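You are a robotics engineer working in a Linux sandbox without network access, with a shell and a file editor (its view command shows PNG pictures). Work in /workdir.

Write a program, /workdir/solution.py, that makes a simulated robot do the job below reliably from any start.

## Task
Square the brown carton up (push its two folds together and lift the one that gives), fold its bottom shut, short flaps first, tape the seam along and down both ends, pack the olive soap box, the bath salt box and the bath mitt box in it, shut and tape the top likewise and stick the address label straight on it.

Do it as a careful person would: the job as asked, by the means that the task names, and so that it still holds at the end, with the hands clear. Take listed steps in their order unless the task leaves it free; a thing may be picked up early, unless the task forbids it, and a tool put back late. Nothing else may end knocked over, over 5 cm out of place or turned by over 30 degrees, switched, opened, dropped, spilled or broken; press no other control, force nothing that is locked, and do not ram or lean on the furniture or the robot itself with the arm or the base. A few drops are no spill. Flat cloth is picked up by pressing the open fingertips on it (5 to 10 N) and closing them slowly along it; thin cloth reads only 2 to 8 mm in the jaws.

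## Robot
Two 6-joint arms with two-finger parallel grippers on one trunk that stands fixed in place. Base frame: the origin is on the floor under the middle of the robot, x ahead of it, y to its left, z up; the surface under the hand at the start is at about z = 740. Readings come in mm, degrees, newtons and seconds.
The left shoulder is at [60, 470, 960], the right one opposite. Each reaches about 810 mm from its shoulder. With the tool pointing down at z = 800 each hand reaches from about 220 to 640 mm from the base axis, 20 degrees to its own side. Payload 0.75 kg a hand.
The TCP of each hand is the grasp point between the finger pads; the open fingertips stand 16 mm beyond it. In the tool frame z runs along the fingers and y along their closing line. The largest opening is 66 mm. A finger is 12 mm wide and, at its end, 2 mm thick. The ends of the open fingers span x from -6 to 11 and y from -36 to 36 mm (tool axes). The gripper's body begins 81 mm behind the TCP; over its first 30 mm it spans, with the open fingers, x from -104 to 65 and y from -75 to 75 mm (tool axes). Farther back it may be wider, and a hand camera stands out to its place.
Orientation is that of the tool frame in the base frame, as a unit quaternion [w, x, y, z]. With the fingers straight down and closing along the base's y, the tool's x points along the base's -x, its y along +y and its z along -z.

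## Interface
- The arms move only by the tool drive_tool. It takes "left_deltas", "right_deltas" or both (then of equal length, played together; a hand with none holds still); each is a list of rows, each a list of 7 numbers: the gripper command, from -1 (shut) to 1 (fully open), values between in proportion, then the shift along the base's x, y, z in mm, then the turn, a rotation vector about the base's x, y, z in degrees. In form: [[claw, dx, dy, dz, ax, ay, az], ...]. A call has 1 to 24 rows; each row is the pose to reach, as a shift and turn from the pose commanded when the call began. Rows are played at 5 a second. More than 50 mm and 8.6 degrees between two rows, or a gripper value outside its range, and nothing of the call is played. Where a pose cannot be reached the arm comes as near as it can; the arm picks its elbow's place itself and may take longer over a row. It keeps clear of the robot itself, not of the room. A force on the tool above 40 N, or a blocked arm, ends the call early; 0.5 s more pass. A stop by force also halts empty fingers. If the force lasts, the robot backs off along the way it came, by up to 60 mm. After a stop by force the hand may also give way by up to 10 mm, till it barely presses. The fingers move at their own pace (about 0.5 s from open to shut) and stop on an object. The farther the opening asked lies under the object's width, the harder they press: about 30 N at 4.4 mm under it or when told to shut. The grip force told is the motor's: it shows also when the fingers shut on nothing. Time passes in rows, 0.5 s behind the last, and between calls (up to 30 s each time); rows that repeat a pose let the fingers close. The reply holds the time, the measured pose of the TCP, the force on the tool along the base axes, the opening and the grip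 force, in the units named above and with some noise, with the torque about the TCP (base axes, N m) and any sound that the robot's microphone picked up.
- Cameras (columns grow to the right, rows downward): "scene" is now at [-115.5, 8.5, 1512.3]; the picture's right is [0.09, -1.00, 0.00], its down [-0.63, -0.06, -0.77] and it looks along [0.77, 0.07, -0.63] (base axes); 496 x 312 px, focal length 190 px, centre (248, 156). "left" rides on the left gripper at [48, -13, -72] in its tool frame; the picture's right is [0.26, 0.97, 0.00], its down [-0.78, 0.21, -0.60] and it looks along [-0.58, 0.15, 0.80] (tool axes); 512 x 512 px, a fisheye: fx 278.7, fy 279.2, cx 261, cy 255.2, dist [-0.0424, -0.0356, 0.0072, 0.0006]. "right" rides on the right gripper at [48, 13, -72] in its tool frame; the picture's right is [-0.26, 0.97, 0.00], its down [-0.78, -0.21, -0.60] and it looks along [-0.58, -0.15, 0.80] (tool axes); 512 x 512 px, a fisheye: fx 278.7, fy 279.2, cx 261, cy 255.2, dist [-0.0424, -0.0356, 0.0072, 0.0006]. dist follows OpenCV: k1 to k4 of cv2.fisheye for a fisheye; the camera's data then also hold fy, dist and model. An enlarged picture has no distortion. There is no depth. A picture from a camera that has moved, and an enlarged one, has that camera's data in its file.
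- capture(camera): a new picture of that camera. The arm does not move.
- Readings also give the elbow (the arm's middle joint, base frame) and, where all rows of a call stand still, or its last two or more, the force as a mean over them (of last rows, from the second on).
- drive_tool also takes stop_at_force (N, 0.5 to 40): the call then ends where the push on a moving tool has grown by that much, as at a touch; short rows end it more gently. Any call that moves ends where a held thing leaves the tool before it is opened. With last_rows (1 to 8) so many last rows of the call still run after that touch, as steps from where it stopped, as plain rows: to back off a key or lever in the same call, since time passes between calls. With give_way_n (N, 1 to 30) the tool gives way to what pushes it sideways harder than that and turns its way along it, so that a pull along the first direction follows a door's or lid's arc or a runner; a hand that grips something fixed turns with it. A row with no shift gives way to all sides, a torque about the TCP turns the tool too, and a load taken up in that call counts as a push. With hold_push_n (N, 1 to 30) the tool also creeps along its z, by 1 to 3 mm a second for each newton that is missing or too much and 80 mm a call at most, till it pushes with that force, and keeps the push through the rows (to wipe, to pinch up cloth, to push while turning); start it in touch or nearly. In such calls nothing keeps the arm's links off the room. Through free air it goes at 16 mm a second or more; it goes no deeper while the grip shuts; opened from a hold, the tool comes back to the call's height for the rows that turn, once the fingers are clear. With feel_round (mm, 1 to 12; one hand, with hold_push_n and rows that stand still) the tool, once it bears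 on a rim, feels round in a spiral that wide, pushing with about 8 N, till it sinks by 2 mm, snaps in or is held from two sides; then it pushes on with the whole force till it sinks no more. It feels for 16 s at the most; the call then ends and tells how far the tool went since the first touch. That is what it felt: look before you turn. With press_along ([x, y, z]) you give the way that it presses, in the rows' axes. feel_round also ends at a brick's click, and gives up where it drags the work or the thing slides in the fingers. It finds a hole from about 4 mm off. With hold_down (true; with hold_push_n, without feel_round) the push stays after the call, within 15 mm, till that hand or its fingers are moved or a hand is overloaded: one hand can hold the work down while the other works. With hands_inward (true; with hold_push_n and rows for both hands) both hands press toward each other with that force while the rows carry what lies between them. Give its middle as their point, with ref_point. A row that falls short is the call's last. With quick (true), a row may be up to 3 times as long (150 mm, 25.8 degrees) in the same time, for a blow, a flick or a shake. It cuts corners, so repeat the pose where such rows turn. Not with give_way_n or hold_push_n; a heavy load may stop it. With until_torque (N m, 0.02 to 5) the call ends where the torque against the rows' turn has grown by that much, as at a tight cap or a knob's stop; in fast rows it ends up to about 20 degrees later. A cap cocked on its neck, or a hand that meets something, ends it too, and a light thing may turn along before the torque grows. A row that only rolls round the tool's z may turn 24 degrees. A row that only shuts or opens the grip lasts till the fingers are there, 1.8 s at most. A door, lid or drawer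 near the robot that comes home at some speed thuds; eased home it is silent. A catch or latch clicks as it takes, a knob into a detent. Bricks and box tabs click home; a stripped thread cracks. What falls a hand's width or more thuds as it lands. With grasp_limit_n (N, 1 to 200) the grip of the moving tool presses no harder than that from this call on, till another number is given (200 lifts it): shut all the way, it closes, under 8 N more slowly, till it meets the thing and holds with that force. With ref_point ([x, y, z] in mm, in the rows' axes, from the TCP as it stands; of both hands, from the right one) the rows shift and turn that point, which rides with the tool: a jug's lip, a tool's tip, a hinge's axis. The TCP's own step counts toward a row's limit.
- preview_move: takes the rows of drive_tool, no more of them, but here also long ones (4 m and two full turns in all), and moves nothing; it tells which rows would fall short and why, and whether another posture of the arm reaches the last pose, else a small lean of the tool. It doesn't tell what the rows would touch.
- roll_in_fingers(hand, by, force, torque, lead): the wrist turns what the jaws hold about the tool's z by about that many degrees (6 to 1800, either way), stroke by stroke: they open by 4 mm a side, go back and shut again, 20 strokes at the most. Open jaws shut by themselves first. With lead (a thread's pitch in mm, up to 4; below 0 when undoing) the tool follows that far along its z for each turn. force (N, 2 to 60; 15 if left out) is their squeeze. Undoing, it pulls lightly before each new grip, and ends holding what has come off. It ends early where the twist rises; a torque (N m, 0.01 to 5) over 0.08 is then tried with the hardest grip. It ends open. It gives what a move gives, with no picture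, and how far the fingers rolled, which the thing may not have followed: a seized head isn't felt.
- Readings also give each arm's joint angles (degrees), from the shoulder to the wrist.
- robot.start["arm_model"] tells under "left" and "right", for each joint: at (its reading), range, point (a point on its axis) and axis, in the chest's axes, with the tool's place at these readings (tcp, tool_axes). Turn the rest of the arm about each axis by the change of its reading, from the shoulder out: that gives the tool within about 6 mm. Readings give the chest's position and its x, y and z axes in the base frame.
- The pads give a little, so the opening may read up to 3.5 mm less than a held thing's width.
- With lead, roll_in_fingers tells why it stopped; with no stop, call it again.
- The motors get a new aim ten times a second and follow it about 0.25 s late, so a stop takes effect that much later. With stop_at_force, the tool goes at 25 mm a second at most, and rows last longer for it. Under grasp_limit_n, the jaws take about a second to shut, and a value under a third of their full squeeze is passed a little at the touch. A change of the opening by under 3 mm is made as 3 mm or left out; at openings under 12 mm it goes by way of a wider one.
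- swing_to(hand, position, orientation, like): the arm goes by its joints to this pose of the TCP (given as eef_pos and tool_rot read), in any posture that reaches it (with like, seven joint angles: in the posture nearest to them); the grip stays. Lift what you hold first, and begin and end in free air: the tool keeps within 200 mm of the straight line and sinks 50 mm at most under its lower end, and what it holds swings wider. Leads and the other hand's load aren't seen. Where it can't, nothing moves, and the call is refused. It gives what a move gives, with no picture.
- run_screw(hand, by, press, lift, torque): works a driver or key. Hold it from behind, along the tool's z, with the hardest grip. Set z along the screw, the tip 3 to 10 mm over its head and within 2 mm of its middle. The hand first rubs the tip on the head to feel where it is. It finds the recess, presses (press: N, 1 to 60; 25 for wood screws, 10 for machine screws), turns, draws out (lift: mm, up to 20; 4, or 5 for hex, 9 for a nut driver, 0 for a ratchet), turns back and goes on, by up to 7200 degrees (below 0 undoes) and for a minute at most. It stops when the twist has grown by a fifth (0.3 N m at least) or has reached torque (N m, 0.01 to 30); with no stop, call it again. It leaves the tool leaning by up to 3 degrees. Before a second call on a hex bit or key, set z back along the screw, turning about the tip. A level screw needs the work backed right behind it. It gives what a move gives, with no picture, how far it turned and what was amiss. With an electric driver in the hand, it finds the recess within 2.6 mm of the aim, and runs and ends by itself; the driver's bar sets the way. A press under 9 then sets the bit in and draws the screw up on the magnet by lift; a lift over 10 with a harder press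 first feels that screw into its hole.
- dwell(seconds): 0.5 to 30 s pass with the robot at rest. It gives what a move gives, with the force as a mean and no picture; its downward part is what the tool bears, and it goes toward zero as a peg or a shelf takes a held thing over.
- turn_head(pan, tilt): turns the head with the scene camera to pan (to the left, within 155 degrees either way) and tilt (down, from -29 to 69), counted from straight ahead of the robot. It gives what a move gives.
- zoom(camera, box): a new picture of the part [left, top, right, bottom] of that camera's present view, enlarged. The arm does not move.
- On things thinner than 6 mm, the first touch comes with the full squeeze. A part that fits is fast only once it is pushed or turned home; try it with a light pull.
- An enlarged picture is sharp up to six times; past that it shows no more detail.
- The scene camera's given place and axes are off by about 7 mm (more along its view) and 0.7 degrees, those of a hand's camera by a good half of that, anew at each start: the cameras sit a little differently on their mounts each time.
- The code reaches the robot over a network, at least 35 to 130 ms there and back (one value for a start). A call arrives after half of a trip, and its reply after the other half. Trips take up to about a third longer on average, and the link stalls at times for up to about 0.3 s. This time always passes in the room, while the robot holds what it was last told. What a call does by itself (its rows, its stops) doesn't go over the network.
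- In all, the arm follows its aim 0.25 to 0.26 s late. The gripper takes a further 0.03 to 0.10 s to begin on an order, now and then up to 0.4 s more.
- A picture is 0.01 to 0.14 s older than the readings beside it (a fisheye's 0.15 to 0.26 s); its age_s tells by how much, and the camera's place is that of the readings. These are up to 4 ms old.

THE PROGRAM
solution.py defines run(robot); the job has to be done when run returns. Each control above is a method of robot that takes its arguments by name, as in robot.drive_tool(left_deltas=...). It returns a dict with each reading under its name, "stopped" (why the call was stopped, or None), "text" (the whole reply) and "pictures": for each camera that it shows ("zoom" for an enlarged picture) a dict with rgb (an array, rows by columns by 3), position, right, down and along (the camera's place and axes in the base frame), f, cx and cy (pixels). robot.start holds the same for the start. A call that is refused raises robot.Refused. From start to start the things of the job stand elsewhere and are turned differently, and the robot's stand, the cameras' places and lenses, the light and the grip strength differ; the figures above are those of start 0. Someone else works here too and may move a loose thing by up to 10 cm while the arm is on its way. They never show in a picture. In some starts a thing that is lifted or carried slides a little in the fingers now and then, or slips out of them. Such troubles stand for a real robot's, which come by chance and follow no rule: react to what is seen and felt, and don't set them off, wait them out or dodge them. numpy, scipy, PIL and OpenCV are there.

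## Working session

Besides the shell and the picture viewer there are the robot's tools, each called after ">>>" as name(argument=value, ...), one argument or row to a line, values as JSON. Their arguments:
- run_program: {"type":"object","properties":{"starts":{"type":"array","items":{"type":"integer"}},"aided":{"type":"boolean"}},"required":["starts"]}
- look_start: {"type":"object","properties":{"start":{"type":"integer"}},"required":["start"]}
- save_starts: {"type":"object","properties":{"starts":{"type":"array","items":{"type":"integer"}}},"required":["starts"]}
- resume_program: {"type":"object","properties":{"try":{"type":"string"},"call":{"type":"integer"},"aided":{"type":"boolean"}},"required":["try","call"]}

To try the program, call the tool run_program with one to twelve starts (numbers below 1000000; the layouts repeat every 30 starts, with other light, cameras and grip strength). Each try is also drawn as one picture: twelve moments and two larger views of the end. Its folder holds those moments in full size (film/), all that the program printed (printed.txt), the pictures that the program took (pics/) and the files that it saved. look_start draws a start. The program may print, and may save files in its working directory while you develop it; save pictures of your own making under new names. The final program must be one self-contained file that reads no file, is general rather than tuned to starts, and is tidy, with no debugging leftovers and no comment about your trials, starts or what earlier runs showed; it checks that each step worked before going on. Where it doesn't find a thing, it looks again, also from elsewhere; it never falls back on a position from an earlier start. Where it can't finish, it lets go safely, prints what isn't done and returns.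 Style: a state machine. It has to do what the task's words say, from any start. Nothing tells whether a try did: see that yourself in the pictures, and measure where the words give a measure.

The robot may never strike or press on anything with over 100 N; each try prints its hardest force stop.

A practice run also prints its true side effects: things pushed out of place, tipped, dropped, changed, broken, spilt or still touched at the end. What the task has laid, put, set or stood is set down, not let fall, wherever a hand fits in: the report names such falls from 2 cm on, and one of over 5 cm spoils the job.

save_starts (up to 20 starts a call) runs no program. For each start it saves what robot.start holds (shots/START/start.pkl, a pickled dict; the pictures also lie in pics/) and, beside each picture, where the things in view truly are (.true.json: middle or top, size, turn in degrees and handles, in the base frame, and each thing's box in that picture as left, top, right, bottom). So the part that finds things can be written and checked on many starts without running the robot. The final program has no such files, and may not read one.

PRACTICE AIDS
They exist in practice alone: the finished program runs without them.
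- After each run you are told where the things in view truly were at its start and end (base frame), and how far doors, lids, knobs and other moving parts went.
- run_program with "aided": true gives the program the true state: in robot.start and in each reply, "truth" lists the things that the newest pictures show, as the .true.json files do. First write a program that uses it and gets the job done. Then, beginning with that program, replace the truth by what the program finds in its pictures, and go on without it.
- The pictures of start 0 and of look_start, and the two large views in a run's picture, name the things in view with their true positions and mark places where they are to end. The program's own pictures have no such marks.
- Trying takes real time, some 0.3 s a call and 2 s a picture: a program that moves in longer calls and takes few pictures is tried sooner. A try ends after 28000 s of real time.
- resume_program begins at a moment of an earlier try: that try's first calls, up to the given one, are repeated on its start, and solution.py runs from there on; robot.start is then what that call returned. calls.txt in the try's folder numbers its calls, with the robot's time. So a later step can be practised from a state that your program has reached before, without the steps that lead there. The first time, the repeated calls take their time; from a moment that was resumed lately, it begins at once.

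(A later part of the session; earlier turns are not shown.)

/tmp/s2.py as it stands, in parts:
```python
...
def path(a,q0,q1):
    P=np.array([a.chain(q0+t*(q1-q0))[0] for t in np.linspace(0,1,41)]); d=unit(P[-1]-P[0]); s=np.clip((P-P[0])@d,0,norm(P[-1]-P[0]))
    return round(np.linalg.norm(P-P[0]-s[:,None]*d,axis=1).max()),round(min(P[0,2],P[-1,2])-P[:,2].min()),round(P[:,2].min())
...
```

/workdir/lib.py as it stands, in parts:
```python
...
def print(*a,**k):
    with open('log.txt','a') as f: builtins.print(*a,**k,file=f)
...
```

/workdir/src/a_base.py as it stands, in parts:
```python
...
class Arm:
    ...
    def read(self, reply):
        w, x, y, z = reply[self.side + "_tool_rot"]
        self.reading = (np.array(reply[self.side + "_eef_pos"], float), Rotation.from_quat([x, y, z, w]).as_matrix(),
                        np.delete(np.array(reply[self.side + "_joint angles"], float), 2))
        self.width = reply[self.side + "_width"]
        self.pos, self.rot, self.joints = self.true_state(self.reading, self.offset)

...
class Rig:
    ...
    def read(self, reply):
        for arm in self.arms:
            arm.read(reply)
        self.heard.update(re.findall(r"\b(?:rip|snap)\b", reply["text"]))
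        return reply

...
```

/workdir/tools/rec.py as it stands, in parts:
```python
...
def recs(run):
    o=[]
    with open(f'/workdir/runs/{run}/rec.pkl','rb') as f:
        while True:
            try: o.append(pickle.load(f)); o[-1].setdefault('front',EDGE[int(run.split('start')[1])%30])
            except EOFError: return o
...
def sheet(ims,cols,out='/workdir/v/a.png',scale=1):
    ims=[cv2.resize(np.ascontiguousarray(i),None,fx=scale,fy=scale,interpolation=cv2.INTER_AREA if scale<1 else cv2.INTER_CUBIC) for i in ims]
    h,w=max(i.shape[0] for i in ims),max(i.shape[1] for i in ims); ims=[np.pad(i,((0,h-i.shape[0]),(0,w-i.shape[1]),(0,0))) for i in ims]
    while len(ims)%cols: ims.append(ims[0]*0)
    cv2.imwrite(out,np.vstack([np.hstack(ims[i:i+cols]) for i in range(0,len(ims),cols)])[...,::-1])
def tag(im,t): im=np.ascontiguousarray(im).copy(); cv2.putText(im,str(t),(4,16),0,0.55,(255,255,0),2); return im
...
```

View /workdir/v/a.png

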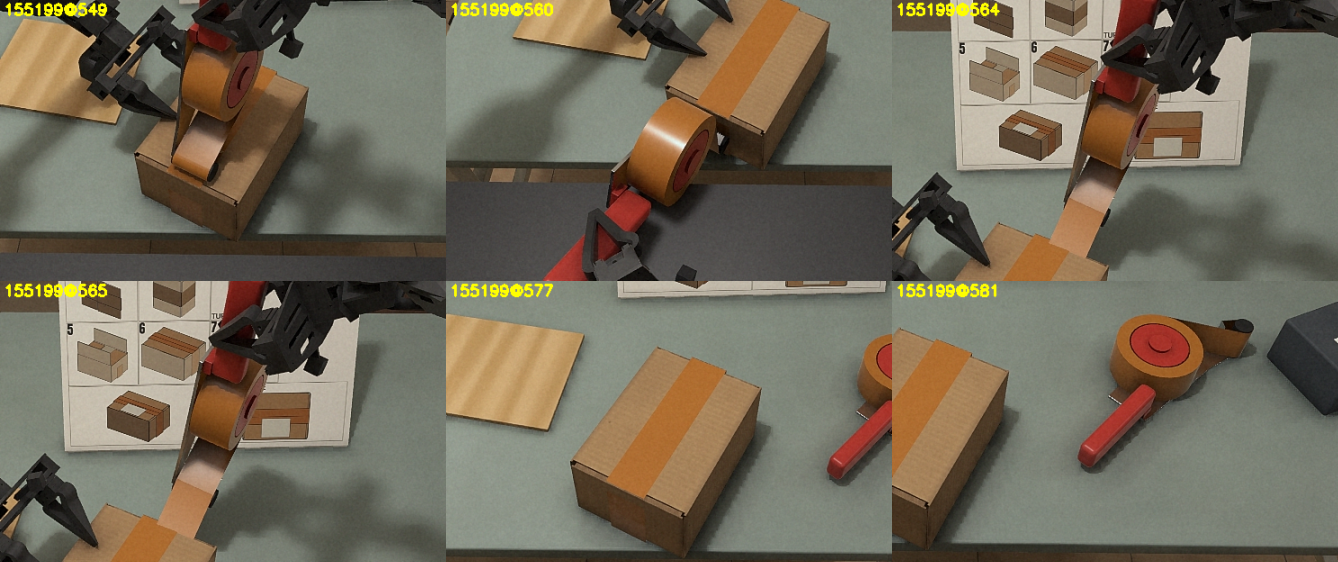

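```bash
cd /workdir && python3 - <<'E'
import glob,re
for f in sorted(glob.glob('runs/0[89][0-9]_start*/log.txt')):
    t=open(f).read()
    seq=[]
    for m in re.finditer(r'roller\[(\d+)\].*?gun axes\((-?\d+),(-?\d+),(-?\d+)\) tilt (\d+) w([\d.]+)|pivot ([-\d.]+) ([-\d.]+) (-?\d+) \[([^\]]*)\]',t):
        if m.group(1): 
            if abs(int(m.group(2)))>7 or abs(int(m.group(5))-90)>9: seq.append(f"@{m.group(1)}:({m.group(2)},{m.group(3)},{m.group(4)})t{m.group(5)}w{m.group(6)}")
        else:
            v=[float(x) for x in m.group(10).split()]
            if max(map(abs,v))>3: seq.append(f"shift{v}")
    n=len(re.findall(r'== take_gun',t))
    print(f[5:-8],n,' '.join(seq)[:230])
E
```

```text
080_start1 2 
080_start12 7 @241:(-8,0,-29)t85w21.8
080_start2 0 
080_start40 1 
080_start54 0 
080_start59 5 
080_start7 3 
080_start9 2 
081_start1 2 
081_start2 2 
081_start21 2 
081_start27 0 
081_start38 2 
081_start40 2 
081_start54 4 
081_start59 3 
082_start1 0 
083_start0 2 
083_start1 2 
083_start20 2 
083_start22 0 
083_start27 2 
083_start54 7 @302:(10,-3,-5)t98w21.9 @380:(9,-4,-6)t98w21.9 @460:(11,-3,-6)t98w21.6 @538:(12,-4,-6)t98w21.9 @737:(6,-4,-23)t109w21.9 @808:(22,-3,-5)t98w21.9 @882:(9,-4,-4)t98w21.6
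083_start59 3 @243:(0,-2,-12)t105w21.6 @312:(9,-5,1)t98w21.8
083_start7 2 
085_start108281 2 @556:(10,-3,-10)t94w21.8
085_start199203 2 
085_start202029 4 @276:(12,0,-7)t98w21.9 @281:(10,8,-2)t91w23.5 @367:(-1,-1,-20)t108w21.9 @393:(0,-1,-18)t106w21.6
085_start318433 2 
085_start595219 3 
085_start607626 2 
085_start692404 2 
085_start809200 0 
086_start809200 0 
087_start809200 0 
088_start809200 0 
089_start809200 0 
090_start202029 0 
093_start191805 3 @248:(-1,3,-13)t101w21.6
093_start202029 5 shift[9.2, 0.0, 0.0] shift[9.2, 0.0, 0.0] @442:(9,-10,-4)t98w23.5 @449:(10,-10,-6)t99w23.5 @452:(11,-7,-6)t100w22.7 @461:(10,-19,12)t99w25.1 @465:(11,-2,0)t99w21.9 shift[13.0, 0.0, 0.0] @552:(5,-18,11)t100w25.4
093_start221746 5 @238:(-1,-2,-17)t107w21.7 @263:(0,-1,-18)t108w21.7 @288:(-1,-2,-17)t107w21.7 @315:(0,-2,-16)t105w21.8 @340:(-2,-2,-17)t107w21.7
093_start35 2 
093_start456407 2 
093_start595219 2 
093_start761149 2 
093_start767178 2 @300:(-8,-10,11)t92w23.5
093_start809200 5 
093_start892814 2 
094_start3 0 
095_start202029 6 @366:(12,4,-5)t95w21.6 shift[12.2, 0.0, 0.0] shift[9.2, 0.0, 0.0] @405:(-13,-20,24)t96w23.0 @409:(-8,-7,0)t97w19.4 shift[-0.0, 0.0, 11.8] @460:(11,2,-9)t98w21.9 shift[11.5, 0.0, 0.0] shift[10.0, 0.0, 0.0] @850:(13,-3,-8)t98w21.6 s
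095_start221746 3 @278:(9,0,-5)t97w21.8 @283:(9,-11,5)t89w22.9 @286:(8,-12,5)t89w22.9 @293:(8,-12,5)t88w22.9 @296:(10,-8,-3)t97w22.4 @313:(15,-7,-3)t97w21.8 shift[14.5, 0.0, 0.0]
095_start343286 2 
095_start54 2 @330:(13,-2,-10)t96w21.9 shift[12.2, 0.0, 0.0] @578:(11,-4,-6)t97w21.9 shift[10.8, 0.0, 0.0]
095_start575368 0 
095_start809200 2 
095_start835313 2 
095_start895525 2 @308:(12,-6,0)t96w21.7 shift[12.2, 0.0, 0.0] @563:(-8,-26,19)t90w28.3
096_start202029 3 @293:(13,-1,-6)t95w21.9 shift[14.5, 0.0, 0.0] shift[10.8, 0.0, 0.0] @585:(8,-3,-2)t94w21.6 @673:(8,0,-1)t92w21.9
096_start211531 2 
096_start221746 3 @287:(8,-2,-5)t97w21.8 @292:(8,-11,5)t89w22.6 @297:(9,-14,0)t93w23.0 @300:(9,-13,3)t90w23.0 @307:(9,-14,4)t90w23.0 @310:(10,-9,-4)t98w22.0 shift[11.5, 0.0, 0.0] @323:(-8,-25,20)t92w27.8 @577:(8,-3,-6)t96w21.7
096_start372775 2 
096_start501788 2 
096_start573765 2 @535:(8,0,-4)t96w21.8
096_start575368 2 
096_start618844 2 @587:(9,2,-2)t98w21.8
098_start155199 6 @560:(13,-26,6)t93w26.4 @564:(14,-3,-6)t96w21.8 shift[16.0, 0.0, 0.0]
098_start25066 2 
098_start310376 2 @552:(8,-8,-2)t92w23.5 @556:(8,2,-7)t95w21.8
098_start543244 2 
098_start635477 2 
098_start661026 2 
098_start793783 2 
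098_start803960 2 
```

```bash
cd /workdir && grep -n "def \|^class " src/c_eye.py src/b_model.py | cut -c1-150; sed -n '/^class Gun/,/^class /p' src/b_model.py; sed -n '/    def gun(self/,/    def box(/p' src/c_eye.py
```

```text
src/c_eye.py:10:def ramp(values, low, high):
src/c_eye.py:14:def region(x_range, y_range, z):
src/c_eye.py:19:class Camera:
src/c_eye.py:27:    def of(cls, data):
src/c_eye.py:31:    def corrected(self, error):
src/c_eye.py:34:    def project(self, points):
src/c_eye.py:38:    def on_level(self, pixel, z):
src/c_eye.py:42:    def scale(self, point):
src/c_eye.py:47:class Picture:
src/c_eye.py:50:    def __init__(self, camera, rgb, table_colour, table_front=100.0):
src/c_eye.py:70:    def evidence(self, colour, *unsure):
src/c_eye.py:76:    def values(self, image, points):
src/c_eye.py:82:    def silhouette(self, shapes):
src/c_eye.py:90:    def total(self, image, shapes):
src/c_eye.py:94:    def share(self, image, shapes):
src/c_eye.py:97:    def blob(self, colour, region, z):
src/c_eye.py:105:    def slopes(self):
src/c_eye.py:111:    def edge_support(self, faces):
src/c_eye.py:127:    def fingertips(self, pos, rot, width, reach):
src/c_eye.py:150:def climb(score, start, steps, levels):
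src/c_eye.py:168:def fit_carton(picture, prior, flaps=(), wide=False):
src/c_eye.py:173:    def carton(x):
src/c_eye.py:177:    def slabs(x):
src/c_eye.py:181:    def outline_score(x):
src/c_eye.py:184:    def edge_score(x):
src/c_eye.py:189:    def full_score(x):
src/c_eye.py:208:def fit_box(picture, kind, spot, foot=TABLE + BOARD[2]):
src/c_eye.py:212:    def box(x):
src/c_eye.py:215:    def score(x):
src/c_eye.py:224:def fit_gun(picture, spot):
src/c_eye.py:228:    def gun(x):
src/c_eye.py:232:    def parts(x):
src/c_eye.py:236:    def score(x):
src/c_eye.py:245:def fit_label(picture, spot):
src/c_eye.py:248:    def label(x):
src/c_eye.py:251:    def score(x):
src/c_eye.py:270:def grid(xs, ys):
src/c_eye.py:274:class Eye:
src/c_eye.py:277:    def __init__(self, rig):
src/c_eye.py:283:    def face(self, pan):
src/c_eye.py:295:    def zoom(self, point, half_width):
src/c_eye.py:302:    def picture(self, camera, rgb):
src/c_eye.py:305:    def look(self, point, half_width):
src/c_eye.py:308:    def overview(self):
src/c_eye.py:311:    def search(self, name, attempt):
src/c_eye.py:322:    def sight_hand(self, arm):
src/c_eye.py:325:    def note_touch(self, arm, z):
src/c_eye.py:328:    def calibrate(self):
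src/c_eye.py:332:        def pose(x, arm, reading):
src/c_eye.py:335:        def residuals(x):
src/c_eye.py:346:        def mild(square):
src/c_eye.py:363:    def flat_carton(self):
src/c_eye.py:366:    def likeliest(self, guesses, *flaps):
src/c_eye.py:368:        def attempt():
src/c_eye.py:376:    def nearest(self, prior, *flaps):
src/c_eye.py:380:    def carton(self, prior, *flaps):
src/c_eye.py:384:    def glimpse(self, prior, *flaps):
src/c_eye.py:390:    def is_taped(self, top, run, across):
src/c_eye.py:401:    def shows_inside(self, carton, kind):
src/c_eye.py:406:    def still_shows(self, label):
src/c_eye.py:411:    def held_gun(self, gun, arm):
src/c_eye.py:418:        def covered(image, held, *shapes):
src/c_eye.py:422:        def body_score(x):
src/c_eye.py:431:        def roller_score(x):
src/c_eye.py:439:    def is_raised(self, carton, flap):
src/c_eye.py:448:    def find(self, name, colour, place, half_width, fit, least_share):
src/c_eye.py:450:        def attempt():
src/c_eye.py:458:    def gun(self):
src/c_eye.py:461:    def box(self, kind):
src/c_eye.py:465:    def label(self, least_share=0.8):
src/c_eye.py:468:    def stuck_label(self, place):
src/c_eye.py:471:    def lane(self, pin):
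src/b_model.py:13:class Carton:
src/b_model.py:20:    def point(self, u, v, w):
src/b_model.py:24:    def middle(self):
src/b_model.py:28:    def lying(self):
src/b_model.py:31:    def wall_frame(self, wall):
src/b_model.py:37:    def flap_frame(self, flap):
src/b_model.py:45:    def panels(self):
src/b_model.py:61:    def with_flaps(self, angles):
src/b_model.py:64:    def moved(self, spot, angle):
src/b_model.py:69:    def is_near(self, other, distance, angle):
src/b_model.py:72:    def standing(self, spot, direction, bottom_up):
src/b_model.py:80:class BoxKind:
src/b_model.py:97:class Box:
src/b_model.py:103:    def corners(self):
src/b_model.py:112:class Label:
src/b_model.py:118:    def corners(self):
src/b_model.py:123:    def pinched(self, grasp):
src/b_model.py:134:def cylinder(middle, radius, half_length):
src/b_model.py:146:class Gun:
src/b_model.py:154:    def aim(self, roller, axes, force=(0, 0, 0), borne=1.0):
src/b_model.py:160:    def hanging(self, roller, run, lean, force=(0, 0, 0), bank=0.0):
src/b_model.py:165:    def pose(self, pos, rot):
src/b_model.py:170:    def roller(self, hand):
src/b_model.py:174:    def slipped(self, angle, slide=(0, 0, 0)):
src/b_model.py:178:    def tipped(self, angle, height=0.0):
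src/b_model.py:185:def outline(middle, yaw, size):
src/b_model.py:193:class Lane:
src/b_model.py:201:    def __post_init__(self):
src/b_model.py:206:    def gun_side(self):
src/b_model.py:210:    def box_side(self):
src/b_model.py:214:    def board(self):
src/b_model.py:219:    def nearest(self):
src/b_model.py:223:    def room(self, aims):
src/b_model.py:234:    def flat_place(self, carton):
src/b_model.py:241:        def cost(place):
src/b_model.py:255:    def squaring_place(self):
src/b_model.py:260:    def standing_place(self, wish, leftmost):
src/b_model.py:266:    def taping_place(self):
src/b_model.py:269:    def turning_places(self):
src/b_model.py:274:    def packing_place(self):
class Gun:
    """Axes: from handle to nose, from roller to blade, and upward as it lies. Once held, also the tool's pose in these."""
    origin: np.ndarray
    axes: np.ndarray
    hand_pos: np.ndarray = None
    hand_rot: np.ndarray = None
    pivot: float = 0.0

    def aim(self, roller, axes, force=(0, 0, 0), borne=1.0):
        """Aim that carries the gun with its roller at a point, where it exerts force."""
        lever = axes @ (ROLLER - self.hand_pos)
        load = wrench(borne * GUN_WEIGHT * EZ, axes @ (GUN_MASS_CENTRE - self.hand_pos)) + wrench(np.asarray(force, float), lever)
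        return Aim(roller - lever, axes @ self.hand_rot, SHUT, load)

    def hanging(self, roller, run, lean, force=(0, 0, 0), bank=0.0):
        """The same with the nose down and the handle leaning ahead along run."""
        nose, up = -sin(lean) * run - cos(lean) * EZ, np.cross(EZ, run)
        return self.aim(roller, np.column_stack([nose, np.cross(up, nose), up]) @ turn(EY, bank), force)

    def pose(self, pos, rot):
        """Origin and axes of the gun that a hand in this pose holds."""
        axes = rot @ self.hand_rot.T
        return pos - axes @ self.hand_pos, axes

    def roller(self, hand):
        origin, axes = self.pose(hand.pos, hand.rot)
        return origin + axes @ ROLLER

    def slipped(self, angle, slide=(0, 0, 0)):
        """The same gun, turned in the jaws about their closing line and slid between them."""
        return replace(self, hand_pos=self.hand_pos - slide, hand_rot=turn(EY, -angle) @ self.hand_rot, pivot=self.pivot + angle)

    def tipped(self, angle, height=0.0):
        """Aim with the gun tipped up on its nose, a little aside from the feeder: so its weight does not twist it in the jaws."""
        axes = turn(EZ, -0.65 * angle) @ turn(self.axes @ heading(55), angle) @ self.axes
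        nose = self.origin + self.axes @ (GUN_NOSE + angle / 6 * EY) + height * EZ
        return self.aim(nose + axes @ (ROLLER - GUN_NOSE), axes, (0, 0, 0 if height else -2))


def outline(middle, yaw, size):
    """Points round a level rectangle."""
    steps = np.linspace(-0.5, 0.5, 15)
    edges = np.array([point for end in (-0.5, 0.5) for step in steps for point in ((end, step), (step, end))])
    return middle + (edges * size[:2]) @ turn(EZ, yaw)[:, :2].T


@dataclass
class Lane:
    def gun(self):
        return self.find("tape gun", "red", region((230, 720), (-560, 20), GUN_LYING_Z), 270, fit_gun, 0.55)

    def box(self, kind):
```

```bash
cd /workdir && grep -H "^!!" runs/08[345]_*/log.txt runs/09*/log.txt | sed -E 's#runs/([0-9]+)_start([0-9]+)/log.txt:!! #\1 \2 #' | cut -c1-125 | sort | uniq -c | awk '{$1=$1};1' | head -70; cat runs/084*/printed.txt | cut -c1-120 | sort | uniq -c
```

```text
1 083 20 set box in: a move was stopped (out of reach)
1 083 22 Not done: fold the bottom shut, tape the bottom, pack the olive soap box, pack the bath salt box, pack the bath mitt b
1 083 54 Not done: tape the bottom
1 083 54 take gun: the tape gun has turned in the jaws
1 083 59 take gun: the tape gun has turned in the jaws
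1 085 199203 take box: a move was stopped (stopped in row 3 (left hand): the held thing left the tool; the commanded pose is no
2 085 199203 take box: a move was stopped (stopped in row 4 (left hand): the held thing left the tool; the commanded pose is no
2 085 202029 recover: a move was stopped (out of reach)
2 085 202029 take gun: the tape gun has turned in the jaws
1 085 202029 tape first end: the roller has not come onto the flaps
1 085 202029 tape first end: the tape does not stick
1 085 318433 take box: a move was stopped (stopped in row 4 (left hand): the held thing left the tool; the commanded pose is no
1 085 595219 take box: the bath salt box is not between the fingers
5 085 809200 review squaring: the carton is not to be seen
1 085 809200 square: the carton is not to be seen
1 093 202029 Not done: tape the bottom
1 093 221746 Not done: tape the bottom, pack the olive soap box, pack the bath salt box, pack the bath mitt box, fold the top s
5 093 221746 take gun: the tape gun has slipped in the jaws
1 093 809200 Not done: tape the top
2 095 202029 return gun: a move was stopped (out of reach)
6 095 575368 raise flap: the work is out of the left arm's reach
1 098 155199 Not done: tape the top, stick the label on
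1 098 155199 return gun: a move was stopped (stopped in row 20 (right hand): the held thing left the tool; the commanded pose i
4 098 155199 take gun: the tape gun is not to be seen
      1 Not done: fold the top shut, tape the top, stick the label on
      1 Not done: tape the bottom, pack the olive soap box, pack the bath salt box, pack the bath mitt box, fold the top shut, t
      1 take box: the bath salt box is not between the fingers
      2 take gun: the tape gun has turned in the jaws
```

```bash
cd /workdir && sed -n 1,8p src/c_eye.py; sed -n 47,104p src/c_eye.py; sed -n 148,167p src/c_eye.py; sed -n 222,244p src/c_eye.py; sed -n 274,321p src/c_eye.py; sed -n 388,480p src/c_eye.py; sed -n 128,145p src/b_model.py; sed -n 1,29p src/c_job.py
```

```text
# ---------------------------------------------------------------- pictures

PICTURE_SIZE = vec(496, 312)
FINGER_SHAPE = np.array([(x, y, TIP - back) for back in (0, 70)
                         for x in (-5 - 0.3 * back, 5 + 0.17 * back) for y in (0.8, 1.8 + 0.39 * back)])

class Picture:
    """A picture of the head camera. Its colours are judged against the table's, which takes out the light."""

    def __init__(self, camera, rgb, table_colour, table_front=100.0):
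        self.camera = camera
        self.tone = np.log((rgb + 4.0) / (table_colour + 4)).astype(np.float32)
        red, blue = self.tone[..., 0] - self.tone[..., 1], self.tone[..., 2] - self.tone[..., 1]
        self.light = self.tone.max(axis=2)
        self.warmth = red - blue
        grey = 1 - ramp(np.maximum(np.abs(red - 0.03), np.abs(blue - 0.03)), 0.12, 0.2)
        self.colours = {
            "card": ramp(red, 0.08, 0.18) * ramp(-blue, 0.09, 0.19) * ramp(red, 1.1, 0.9),
            "red": ramp(red, 0.6, 0.8) * ramp(blue, -0.36, -0.24),
            "amber": ramp(red, 0.25, 0.4) * ramp(-blue, 0.33, 0.45),
            "green": ramp(-red, 0.15, 0.3) * ramp(-blue, 0.12, 0.27),
            "pink": ramp(red, 0.18, 0.3) * ramp(blue, -0.08, 0.04) * ramp(red, 0.95, 0.8),
            "blue": ramp(blue - red, 0.3, 0.5) * ramp(blue, 0.15, 0.3),
            "white": grey * ramp(self.tone.min(axis=2) + 0.1 * ramp(red, 0, 0.08), 0.16, 0.3),
            "table": grey * ramp(red, 0.07, 0.04) * ramp(self.light, -0.8, -0.6) * ramp(self.light, 0.35, 0.25)}
        floor = self.silhouette([region((0, table_front + 10), (-900, 900), TABLE)])
        self.colours["card"] *= 1 - floor
        self.colours["dark"] = np.maximum((1 - self.colours["card"]) * ramp(self.light, -0.4, -0.55), floor)

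    def evidence(self, colour, *unsure):
        """From 1 where the colour shows to -1 where another one does; 0 on those that may hide it."""
        own = self.colours[colour]
        hidden = np.clip(sum((self.colours[name] for name in unsure), np.zeros_like(own)), 0, 1)
        return own - (1 - own) * (1 - hidden)

    def values(self, image, points):
        """What an image of this picture's size holds where points show; 0 outside it."""
        pixels = self.camera.project(points).astype(np.float32)
        found = cv2.remap(image, pixels.reshape(-1, pixels.shape[-2], 2), None, cv2.INTER_LINEAR)
        return found.reshape(points.shape[:-1] + image.shape[2:])

    def silhouette(self, shapes):
        """Mask of the convex shapes, each given by its corners."""
        mask = np.zeros(self.light.shape, np.uint8)
        for shape in shapes:
            pixels = np.round(16 * self.camera.project(shape)).astype(np.int32)
            cv2.fillConvexPoly(mask, cv2.convexHull(pixels), 1, shift=4)
        return mask

    def total(self, image, shapes):
        mask = self.silhouette(shapes)
        return cv2.mean(image, mask)[0] * cv2.countNonZero(mask)

    def share(self, image, shapes):
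        return cv2.mean(image, self.silhouette(shapes))[0]

    def blob(self, colour, region, z):
        """Middle of the largest patch of a colour that lies in a region, if it is at the height z; or None."""
        mask = (self.colours[colour] > 0.5) * self.silhouette([region])
        count, _, stats, middles = cv2.connectedComponentsWithStats(cv2.morphologyEx(mask, cv2.MORPH_CLOSE, np.ones((3, 3))))
        areas = stats[1:, cv2.CC_STAT_AREA] / self.camera.scale(region.mean(axis=0)) ** 2
        return self.camera.on_level(middles[1 + areas.argmax()], z) if count > 1 and areas.max() > 500 else None

    @cached_property


def climb(score, start, steps, levels):
    """Pattern search for the highest score, with steps that are halved levels times."""
    best = np.array(start, float)
    top = score(best)
    for level in range(levels):
        for _ in range(20):
            origin = best
            for move in [*np.diag(np.asarray(steps) / 2 ** level), None]:
                for trial in (best + move, best - move) if move is not None else (2 * best - origin,):
                    value = score(trial)
                    if value > top:
                        best, top = trial, value
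                        break
            if best is origin:
                break
    return top, best




def fit_gun(picture, spot):
    red = picture.evidence("red", "dark")
    roll = np.maximum(red, picture.evidence("amber", "dark"))

    def gun(x):
        axes = turn(EZ, x[2])
        return Gun(vec(x[0], x[1], GUN_LYING_Z) - axes @ ROLL, axes)

    def parts(x):
        placed = gun(x)
        return [placed.origin + shape @ placed.axes.T for shape in (HANDLE_SHAPE, HUB_SHAPE, ROLL_SHAPE)]

    def score(x):
        handle, hub, tape = parts(x)
        return picture.total(red, [handle, hub]) + picture.total(roll, [tape])

    _, x = max((climb(score, (*spot[:2], yaw), (12, 12, 8), 6) for yaw in (0, -25, 25, -50, 50)), key=lambda fit: fit[0])
    handle, hub, _ = parts(x)
    return gun(x), min(picture.share(picture.colours["red"], [hub]), 1 + picture.share(np.minimum(red, 0), [handle]))


class Eye:
    """Finds things with the head camera, and calibrates that camera and the arms against each other."""

    def __init__(self, rig):
        self.rig, self.robot = rig, rig.robot
        self.camera = self.table_colour = self.pan = None
        self.error, self.front = np.zeros(6), 100.0
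        self.sightings, self.touches = [], []

    def face(self, pan):
        if pan == self.pan:
            return
        self.robot.turn_head(pan=pan, tilt=HEAD_TILT)
        data = self.robot.capture(camera="scene")["pictures"]["scene"]
        self.pan, self.camera = pan, Camera.of(data)
        if self.table_colour is None:
            tones = Picture(self.camera, data["rgb"], vec(120, 128, 120))
            samples = tones.values(data["rgb"], grid(np.arange(330, 600, 10), np.arange(-600, 600, 10))).reshape(-1, 3) + 1.0
            greyish = np.abs(np.log(samples[:, ::2] / samples[:, 1:2]) + 0.06).max(axis=1) < 0.15
            self.table_colour = np.median(samples[greyish], axis=0)

    def zoom(self, point, half_width):
        camera = self.camera.corrected(self.error)
        half = min(half_width * camera.scale(point) / PICTURE_SIZE[0], 0.5) * PICTURE_SIZE
        middle = np.clip(camera.project(point), half, PICTURE_SIZE - half)
        data = self.robot.zoom(camera="scene", box=[round(v) for v in (*(middle - half), *(middle + half))])["pictures"]["zoom"]
        return Camera.of(data), data["rgb"]

    def picture(self, camera, rgb):
        return Picture(camera.corrected(self.error), rgb, self.table_colour, self.front)

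    def look(self, point, half_width):
        return self.picture(*self.zoom(point, half_width))

    def overview(self):
        return self.look(WORK_MIDDLE, 760)

    def search(self, name, attempt):
        """The first thing that attempt finds, while the head looks from one side and the other."""
        for pan in HEAD_PANS:
            self.face(pan)
            found = attempt()
            if found is not None:
                return found
        raise Trouble(f"the {name} is not to be seen")

    # ------------------------------------------------------------ calibration

        return carton if edges > LEAST_EDGES and carton.is_near(prior, 35, 14) else prior

    def is_taped(self, top, run, across):
        """Whether the seam, and the wall under its last end, are warmer in colour than the card on either side."""
        seam = top + np.arange(-90, 91, 15)[:, None] * run
        wall = top + SEAM / 2 * run - vec(12, 22, 32)[:, None] * EZ
        picture = self.look(top, 260)
        points = np.vstack([seam, wall])[:, None] + vec(-12, 12, -48, -40, 40, 48)[:, None] * across
        warmth = picture.values(cv2.GaussianBlur(picture.warmth, (0, 0), 1), points)
        contrast = warmth[:, :2].min(axis=1) - np.median(warmth[:, 2:], axis=1)
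        print("  tape", np.round(100 * contrast).astype(int).tolist())
        return contrast[:len(seam)].min() > 0.2 and contrast[len(seam):].min() > 0.04

    def shows_inside(self, carton, kind):
        picture = self.look(carton.middle, 300)
        inside = np.array([carton.point(u * LENGTH / 2, v * HEIGHT / 2, w * WIDTH) for u in (-1, 1) for v in (0, 1) for w in (0, 1)])
        return picture.total(picture.colours[kind.colour], [inside]) > 300 * picture.camera.scale(carton.middle) ** 2

    def still_shows(self, label):
        picture = self.look(label.middle, 180)
        print("  white", picture.share(picture.colours["white"], [label.corners]))
        return picture.share(picture.colours["white"], [label.corners]) > 0.3

    def held_gun(self, gun, arm):
        """The gun as it now sits in the jaws: by its handle and roll, and more finely by the tape on its roller."""
        origin, axes = gun.pose(arm.pos, arm.rot)
        picture = self.look(origin + axes @ vec(60, -20, 0), 250)
        red, tape = picture.evidence("red", "dark"), 2 * ramp(picture.warmth, 0.8, 1.1) - 1
        roll = np.maximum(red, picture.evidence("amber", "dark")) / 10

        def covered(image, held, *shapes):
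            origin, axes = held.pose(arm.pos, arm.rot)
            return picture.total(image, [origin + shape @ axes.T for shape in shapes]) / picture.camera.scale(origin) ** 2

        def body_score(x):
            held = gun.slipped(x[0], (x[1], 0, x[2]))
            return covered(red, held, HANDLE_SHAPE, NECK_SHAPE) + covered(roll, held, ROLL_SHAPE)

        fits = [climb(body_score, start, (4, 6, 6), 4) for start in ((0, 0, 0), (14, 0, 0), (0, 12, 0), (-5, 0, -18))]
        angle, along, across = max(fits, key=lambda fit: fit[0])[1] - OUTLINE_BIAS
        slide = vec(along * (abs(along) > 9 and arm.width < HANDLE + 0.4), 0, across * (abs(across) > 10))
        rough = angle - math.degrees((across - slide[2]) / (ROLLER - gun.hand_pos)[0])

        def roller_score(x):
            return covered(tape, gun.slipped(x[0], slide), ROLLER_FRONT + x[1] * EY)

        start = max(itertools.product(rough + np.arange(-5, 6), range(-18, 13, 3)), key=roller_score)
        area, (fine, _) = climb(roller_score, start, (0.6, 2), 2)
        print("  pivot", rough, round(fine, 1), round(area), slide)
        return gun.slipped(fine if area > 180 else rough - 1.2, slide)

    def is_raised(self, carton, flap):
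        """Whether a flap of the flat carton casts a shadow on the one below it."""
        picture = self.look(carton.middle, 300)
        hinge, along, out, _ = carton.with_flaps({flap: 0.0}).flap_frame(flap)
        points = hinge + np.linspace(-0.35, 0.35, 15)[:, None] * along + np.arange(-60, 58, 3)[:, None, None] * out
        light = picture.values(picture.light, points).mean(axis=1)
        print("  shadow", round(float(np.median(light) - light.min()), 2))
        return np.median(light) - light.min() > 0.5

    def find(self, name, colour, place, half_width, fit, least_share):
        """A thing that shows as a patch of colour in a region: where that lies, then the thing's shape fitted to it."""
        def attempt():
            spot = self.overview().blob(colour, place, place[0, 2])
            if spot is not None:
                thing, share = fit(self.look(spot, half_width), spot)
                return thing if share > least_share else None

        return self.search(name, attempt)

    def gun(self):
        return self.find("tape gun", "red", region((230, 720), (-560, 20), GUN_LYING_Z), 270, fit_gun, 0.55)

    def box(self, kind):
        return self.find(kind.name, kind.colour, region((200, 780), (40, 700), TABLE + 45), 190,
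                         lambda picture, spot: fit_box(picture, kind, spot), 0.3)

    def label(self, least_share=0.8):
        return self.find("label", "white", region((250, 600), (-700, -250), FEEDER_Z), 180, fit_label, least_share)

    def stuck_label(self, place):
        return self.find("label", "white", outline(place.middle, 0, (260, 260)), 180, fit_label, 0.8)

    def lane(self, pin):
        """The table's front edge, the foot of the leaflet that stands behind the work, and what lies on either side."""
        picture = self.overview()
        xs, ys = np.arange(204, 800, 2), np.arange(-450, 450, 6)
        table = picture.values(picture.colours["table"] * (picture.light > -0.35), grid(xs, ys)) > 0.5
        self.front = np.percentile(xs[cv2.erode(np.uint8(table), np.ones((1, 5)), anchor=(0, 0)).argmax(axis=1)], 30)
        white = np.uint8(picture.values(picture.colours["white"], grid(xs, ys)) > 0.5) * (np.abs(ys - 70) < 200)[:, None]
        board = cv2.morphologyEx(white, cv2.MORPH_OPEN, np.ones((5, 5))).any(axis=0) & (xs > 500)
        return Lane(self.front, xs[board][0] if board.any() else xs[-1], pin, self.gun(), [self.box(kind) for kind in BOXES])

GUN_WEIGHT, ROLLER_RADIUS, HANDLE, GUN_TILT, GUN_LYING_Z = 5.0, 12.5, 22.0, 30.0, TABLE + 29
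ROLLER, GUN_MASS_CENTRE, GUN_GRASP = vec(137, -51, 0), vec(15, -5, 0), vec(-54, -18, -21)
GUN_NOSE, ROLL, ROLL_RADIUS = vec(144, -58, -29), vec(35, 8, 0), 52.5


def cylinder(middle, radius, half_length):
    return np.array([middle + radius * heading(a) + end * half_length * EZ for a in range(0, 360, 18) for end in (-1, 1)])


HANDLE_SHAPE = np.array([(x + math.copysign(dx, x + 94), -18 + y * dy, z * dz) for x in (-152, -28) for y in (-1, 1) for z in (-1, 1)
                         for dx, dy, dz in ((3, 8, 12), (0, 11, 12), (0, 8, 15))])
NECK_SHAPE = np.array(list(itertools.product((-48, -29), (-28, -8), (-25, -14))))
HUB_SHAPE, ROLL_SHAPE = cylinder(ROLL + 25 * EZ, 37, 0.5), cylinder(ROLL, ROLL_RADIUS, 24)
ROLLER_FRONT = np.array([ROLLER + ROLLER_RADIUS * heading(angle) + z * EZ for angle in (-110, -90, -70, -50) for z in (-24, 24)])


@dataclass


# ---------------------------------------------------------------- the job

PARKED = {LEFT: vec(250, 650, 1100), RIGHT: vec(250, -650, 1100)}
# Fingertips, azimuth, tilt and roll of the right hand and the way that its wrist is bent; the left one mirrors them.
SHOWN_POSES = (((390, -260, 940), (70, 30, -10), 1), ((330, -120, 870), (110, 35, 100), 1), ((340, 30, 870), (130, 35, 100), 1),
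               ((410, -20, 940), (80, 55, 100), 1), ((340, 20, 870), (130, 45, 180), 1), ((420, -210, 870), (120, 35, -170), 1),
               ((390, -170, 880), (50, 60, 10), 1), ((360, -240, 940), (80, 45, -100), 1), ((420, -250, 940), (60, 60, 180), -1),
               ((420, -150, 870), (120, 20, 160), -1))
TASKS = ("square the carton up", "fold the bottom shut", "tape the bottom", *(f"pack the {kind.name}" for kind in BOXES),
         "fold the top shut", "tape the top", "stick the label on")
END_NAMES = {BOTTOM: "bottom", TOP: "top"}
MOST_TRIES = {"slide_flat": 9, "raise_flap": 8, "fold_short_flaps": 6, "fold_near_flap": 7, "take_gun": 7, "hold_flaps": 7,
              "tape_first_end": 10, "place_carton": 6, "recover": 8, "review_squaring": 8, "review_flaps": 6, "give_up": 1}
SPRING_BACK, OVER_SQUARE, LEAST_SQUARE, LEAST_FOLD = 54.0, 138.0, 80.0, 35.0
CREASE_TORQUE, PIN_FORCE = 240.0, 18.0
TAPE_END, TAPE_PRESS, MOST_PIVOT, ON_NOSE = 55.0, 8.0, 13.0, 80.0
# Pressed on a wall, the gun gives toward the far flap by about so much.
WALL_DRIFT = 6.0
# Where its handle pries the jaws apart by these millimetres, the gun has turned by these degrees; for each, its roller runs so far ahead.
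PRY_TURN, PRY_RUN = ((0, 4.2, 6), (0, 16, 19)), 15.0
SQUEEZE, SQUEEZE_OFFSET = 6.5, 29.0
GRIP_DEPTH, BOX_SQUEEZE, BOX_WEIGHT = 13.0, 12.0, 1.5
PICK_TILTS = [(3, 0), (12, 0), (20, 0), (10, 8), (20, 8), (30, 0), (30, 8), (10, 16), (20, 16), (30, 16), (40, 8), (20, 24), (35, 24)]
LABEL_PITCHES, LABEL_ASIDES = (33, 42, 25, 50, 58), (18, 10, 25, 5, 0, 32)
CARRY_TILTS = [(3, 0), (8, 5), (12, 10), (16, 15), (20, 20), (26, 25)]
```

```bash
cd /workdir && python3 - <<'E'
import glob,re,math
for f in sorted(glob.glob('runs/08[35]_start*/log.txt')+glob.glob('runs/09[0-9]_start*/log.txt')):
    t=open(f).read(); out=[]
    for name in ('soap box','salt box','mitt box','ss label','tape gun'):
        ps=[(int(a),int(b),int(c),int(d)) for a,b,c,d in re.findall(name+r'\[(\d+)\] \((-?\d+),(-?\d+)\) (-?\d+)',t)]
        if name=='ss label': ps=[p for p in ps if p[2]<-200]
        for p,q in zip(ps,ps[1:]):
            d=math.hypot(p[1]-q[1],p[2]-q[2])
            if d>(22 if name=='tape gun' else 10): out.append(f'{name[:4]}@{p[0]}-{q[0]}:{d:.0f}')
    if out: print(f[5:-8],*out)
E
sed -n 966,1042p src/c_job.py
```

```text
085_start199203 mitt@416-428:19
085_start318433 mitt@417-433:41 tape@49-240:30 tape@244-513:29
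085_start595219 tape@49-281:29 tape@286-364:25
095_start835313 tape@49-229:35 tape@233-479:34
098_start155199 tape@507-581:59
        self.stand_back(carton.standing(spot, bearing(run) + swing, bottom_up=False))
        return "place_carton"

    def over_slot(self, z, aside, pitch, bank):
        """Aim with the next box above its place in the carton, or aside from that toward the near flap."""
        _, run, across = self.seam
        point = self.carton.middle - self.boxes_left[0].slot * run - aside * across
        return tip_at(np.append(point[:2], z), pitched(-across, pitch, bank, -run), BOX_WEIGHT * EZ)

    def over_rim(self):
        """Aims with the next box beside the carton and above it, at a height that clears the flaps."""
        top, _, across = self.seam
        z = top[2] + FLAP + self.boxes_left[0].size[2] + 5
        high, = choose(self.left, ([self.over_slot(z, 16 - pitch / 2, pitch, bank)] for pitch, bank in CARRY_TILTS))
        return replace(high, pos=high.pos + 150 * across), high

    def take_box(self):
        """Take the next box by its top, so that the hand need not go down between the flaps."""
        rig, left = self.rig, self.left
        box = self.eye.box(self.boxes_left[0])
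        length, thickness, _ = box.kind.size
        outward = unit((box.top - left.shoulder) * (1, 1, 0))
        along = heading(box.yaw) * np.sign(heading(box.yaw) @ outward)
        spot = box.top - GRIP_DEPTH * EZ + (length - 55) / 3 * along
        above, grasp = choose(left, ([tip_at(spot + 45 * EZ, rot, grip=OPEN), tip_at(spot, rot)]
                                     for pitch, bank in PICK_TILTS for rot in [pitched(along, pitch, bank, outward)]))
        beside, _ = self.over_rim()
        self.arrive(left, above, 60)
        if norm(self.eye.box(box.kind).top - box.top) > 9:
            raise Trouble(f"the {box.kind.name} is not where it was")
        rig.go(left, grasp, step=10)
        rig.settle(left, tolerance=2)
        rig.grip(left, SHUT, grasp_limit_n=BOX_SQUEEZE)
        if not thickness - 5 < left.width < thickness + 4:
            rig.grip(left, OPEN)
            raise Trouble(f"the {box.kind.name} is not between the fingers")
        free, lifted = (tip_at(spot + offset, grasp.rot, BOX_WEIGHT * EZ) for offset in (20 * EZ, 85 * EZ - 25 * outward))
        midway = (lifted.pos + beside.pos) / 2 + 25 * EZ
        midway = Aim(midway, tool(bearing(midway - left.shoulder), 20))
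        self.held, self.way_back = ("box", [left]), [free, grasp]
        rig.go(left, free, step=8)
        rig.go(left, lifted, step=22)
        self.way_back = [midway, lifted, free, grasp]
        rig.go(left, midway, beside, step=22)
        return "set_box_in"

    def set_box_in(self):
        rig, left, kind = self.rig, self.left, self.boxes_left[0]
        length, thickness, height = kind.size
        self.carton = self.eye.glimpse(self.carton)
        self.confirm_carton()
        beside, high = self.over_rim()
        aside = 18 + 2 * self.attempt + (100 - length) / 6
        low, = choose(left, ([self.over_slot(self.seam[0][2] + 5, aside, pitch, bank)] for pitch, bank in kind.tilts), easy=50)
        floor = TABLE + 2 * CARD + height - GRIP_DEPTH
        rig.go(left, high, step=22)
        rig.settle(left, tolerance=3)
        self.way_back = [beside, *self.way_back[-4:]]
        rig.go(left, low, step=10, swivel=3)
        rig.settle(left, tolerance=2)
        while left.aim.pos[2] + TIP > floor - 5 and left.lag[2] > -6:
            rig.shift(left, -7 * EZ, step=3.5)
        note_box(self, kind)
        print("  set down", left.tip[2] - floor, left.width)
        if left.tip[2] > floor + 28 or left.width < thickness - 8:
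            raise Trouble(f"the {kind.name} has not come to stand in the carton")
        rig.relax(left)
        rig.grip(left, jaws(thickness + 12), grasp_limit_n=200)
        self.held = None
        rig.go(left, *(replace(aim, load=NO_LOAD) for aim in (low, high, beside)), step=16, swivel=4)
        note_box(self, kind)
        self.tick(f"pack the {kind.name}")
        self.stand_back(self.carton)
        return "place_carton"

    # ------------------------------------------------------------ labelling
```

```bash
cd /workdir && python3 - <<'E'
import sys,glob,os; sys.path.insert(0,'tools')
from rec import *
ims=[]
for s in (675560,465528,139253,314821,759824,987414):
    f=sorted(glob.glob(f'runs/097_start{s}/pics/*_zoom.png'))
    for k in (-3,-1):
        im=cv2.imread(f[k])[...,::-1]; ims.append(tag(im[0:200,120:420],f'{s} {os.path.basename(f[k])[:3]}'))
sheet(ims,4,scale=1.15)
E
```

```text
(no output)
```

View /workdir/v/a.png

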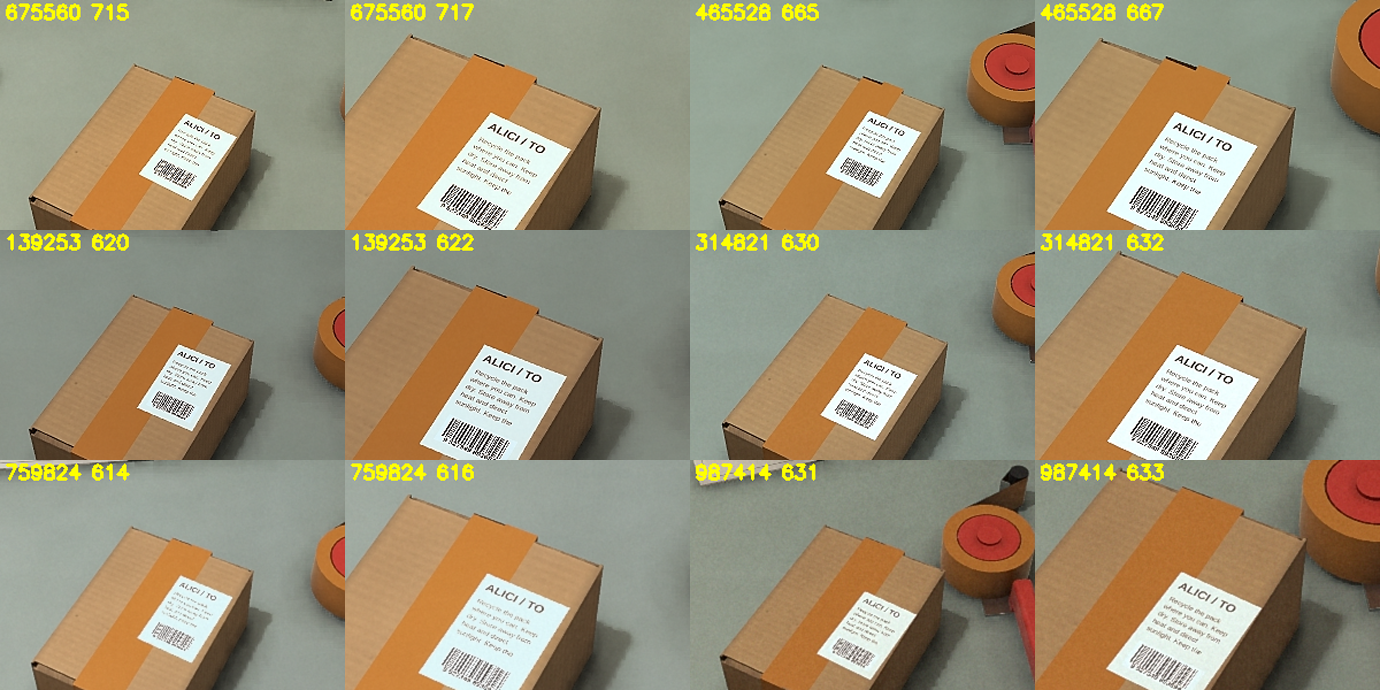

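```bash
cd /workdir && cat tools/walls.sh; python3 - <<'E'
import sys,glob,os; sys.path.insert(0,'tools')
from rec import *
ims=[]
for s in (635477,661026,310376,803960,793783,543244,25066):
    R=recs(f'098_start{s}')
    a=[r for r in R if r['kind']=='address label'][-1]['rgb']; b=[r for r in R if r['kind']=='far']
    ims.append(tag(a[0:230,100:400],s)); ims.append(tag(cv2.resize(b[0]['rgb'][60:400,40:480],(300,230)),s) if b else a[:230,:300]*0)
sheet(ims,4,scale=1.1)
E
```

```text
#!/bin/bash
# walls.sh RUN : last-wall pushes and tape checks
cd /workdir; for d in runs/$1_*; do echo -n "--- $d"; awk '/^== /{st=$2; if(st=="tape_last_end") printf "\n%s", $3} st=="tape_last_end"&&/^  (push|down)/{gsub(/\[/,"",$0); printf " %s%.1f/%.1f/%d", substr($1,1,1),$2,$3,$4} (st=="tape_last_end"||st=="cut_tape")&&/heard/{sub(/.*heard: /,""); printf " <%s>", $0} /^  tape \[/{gsub(/[],[]/,""); m=99; for(i=2;i<=14;i++) if($i<m) m=$i; printf "  => seam %s wall %s %s %s", m,$15,$16,$17} /^!!/{printf " !!%s", substr($0,4,30)}' $d/log.txt; echo; done | cut -c1-260
```

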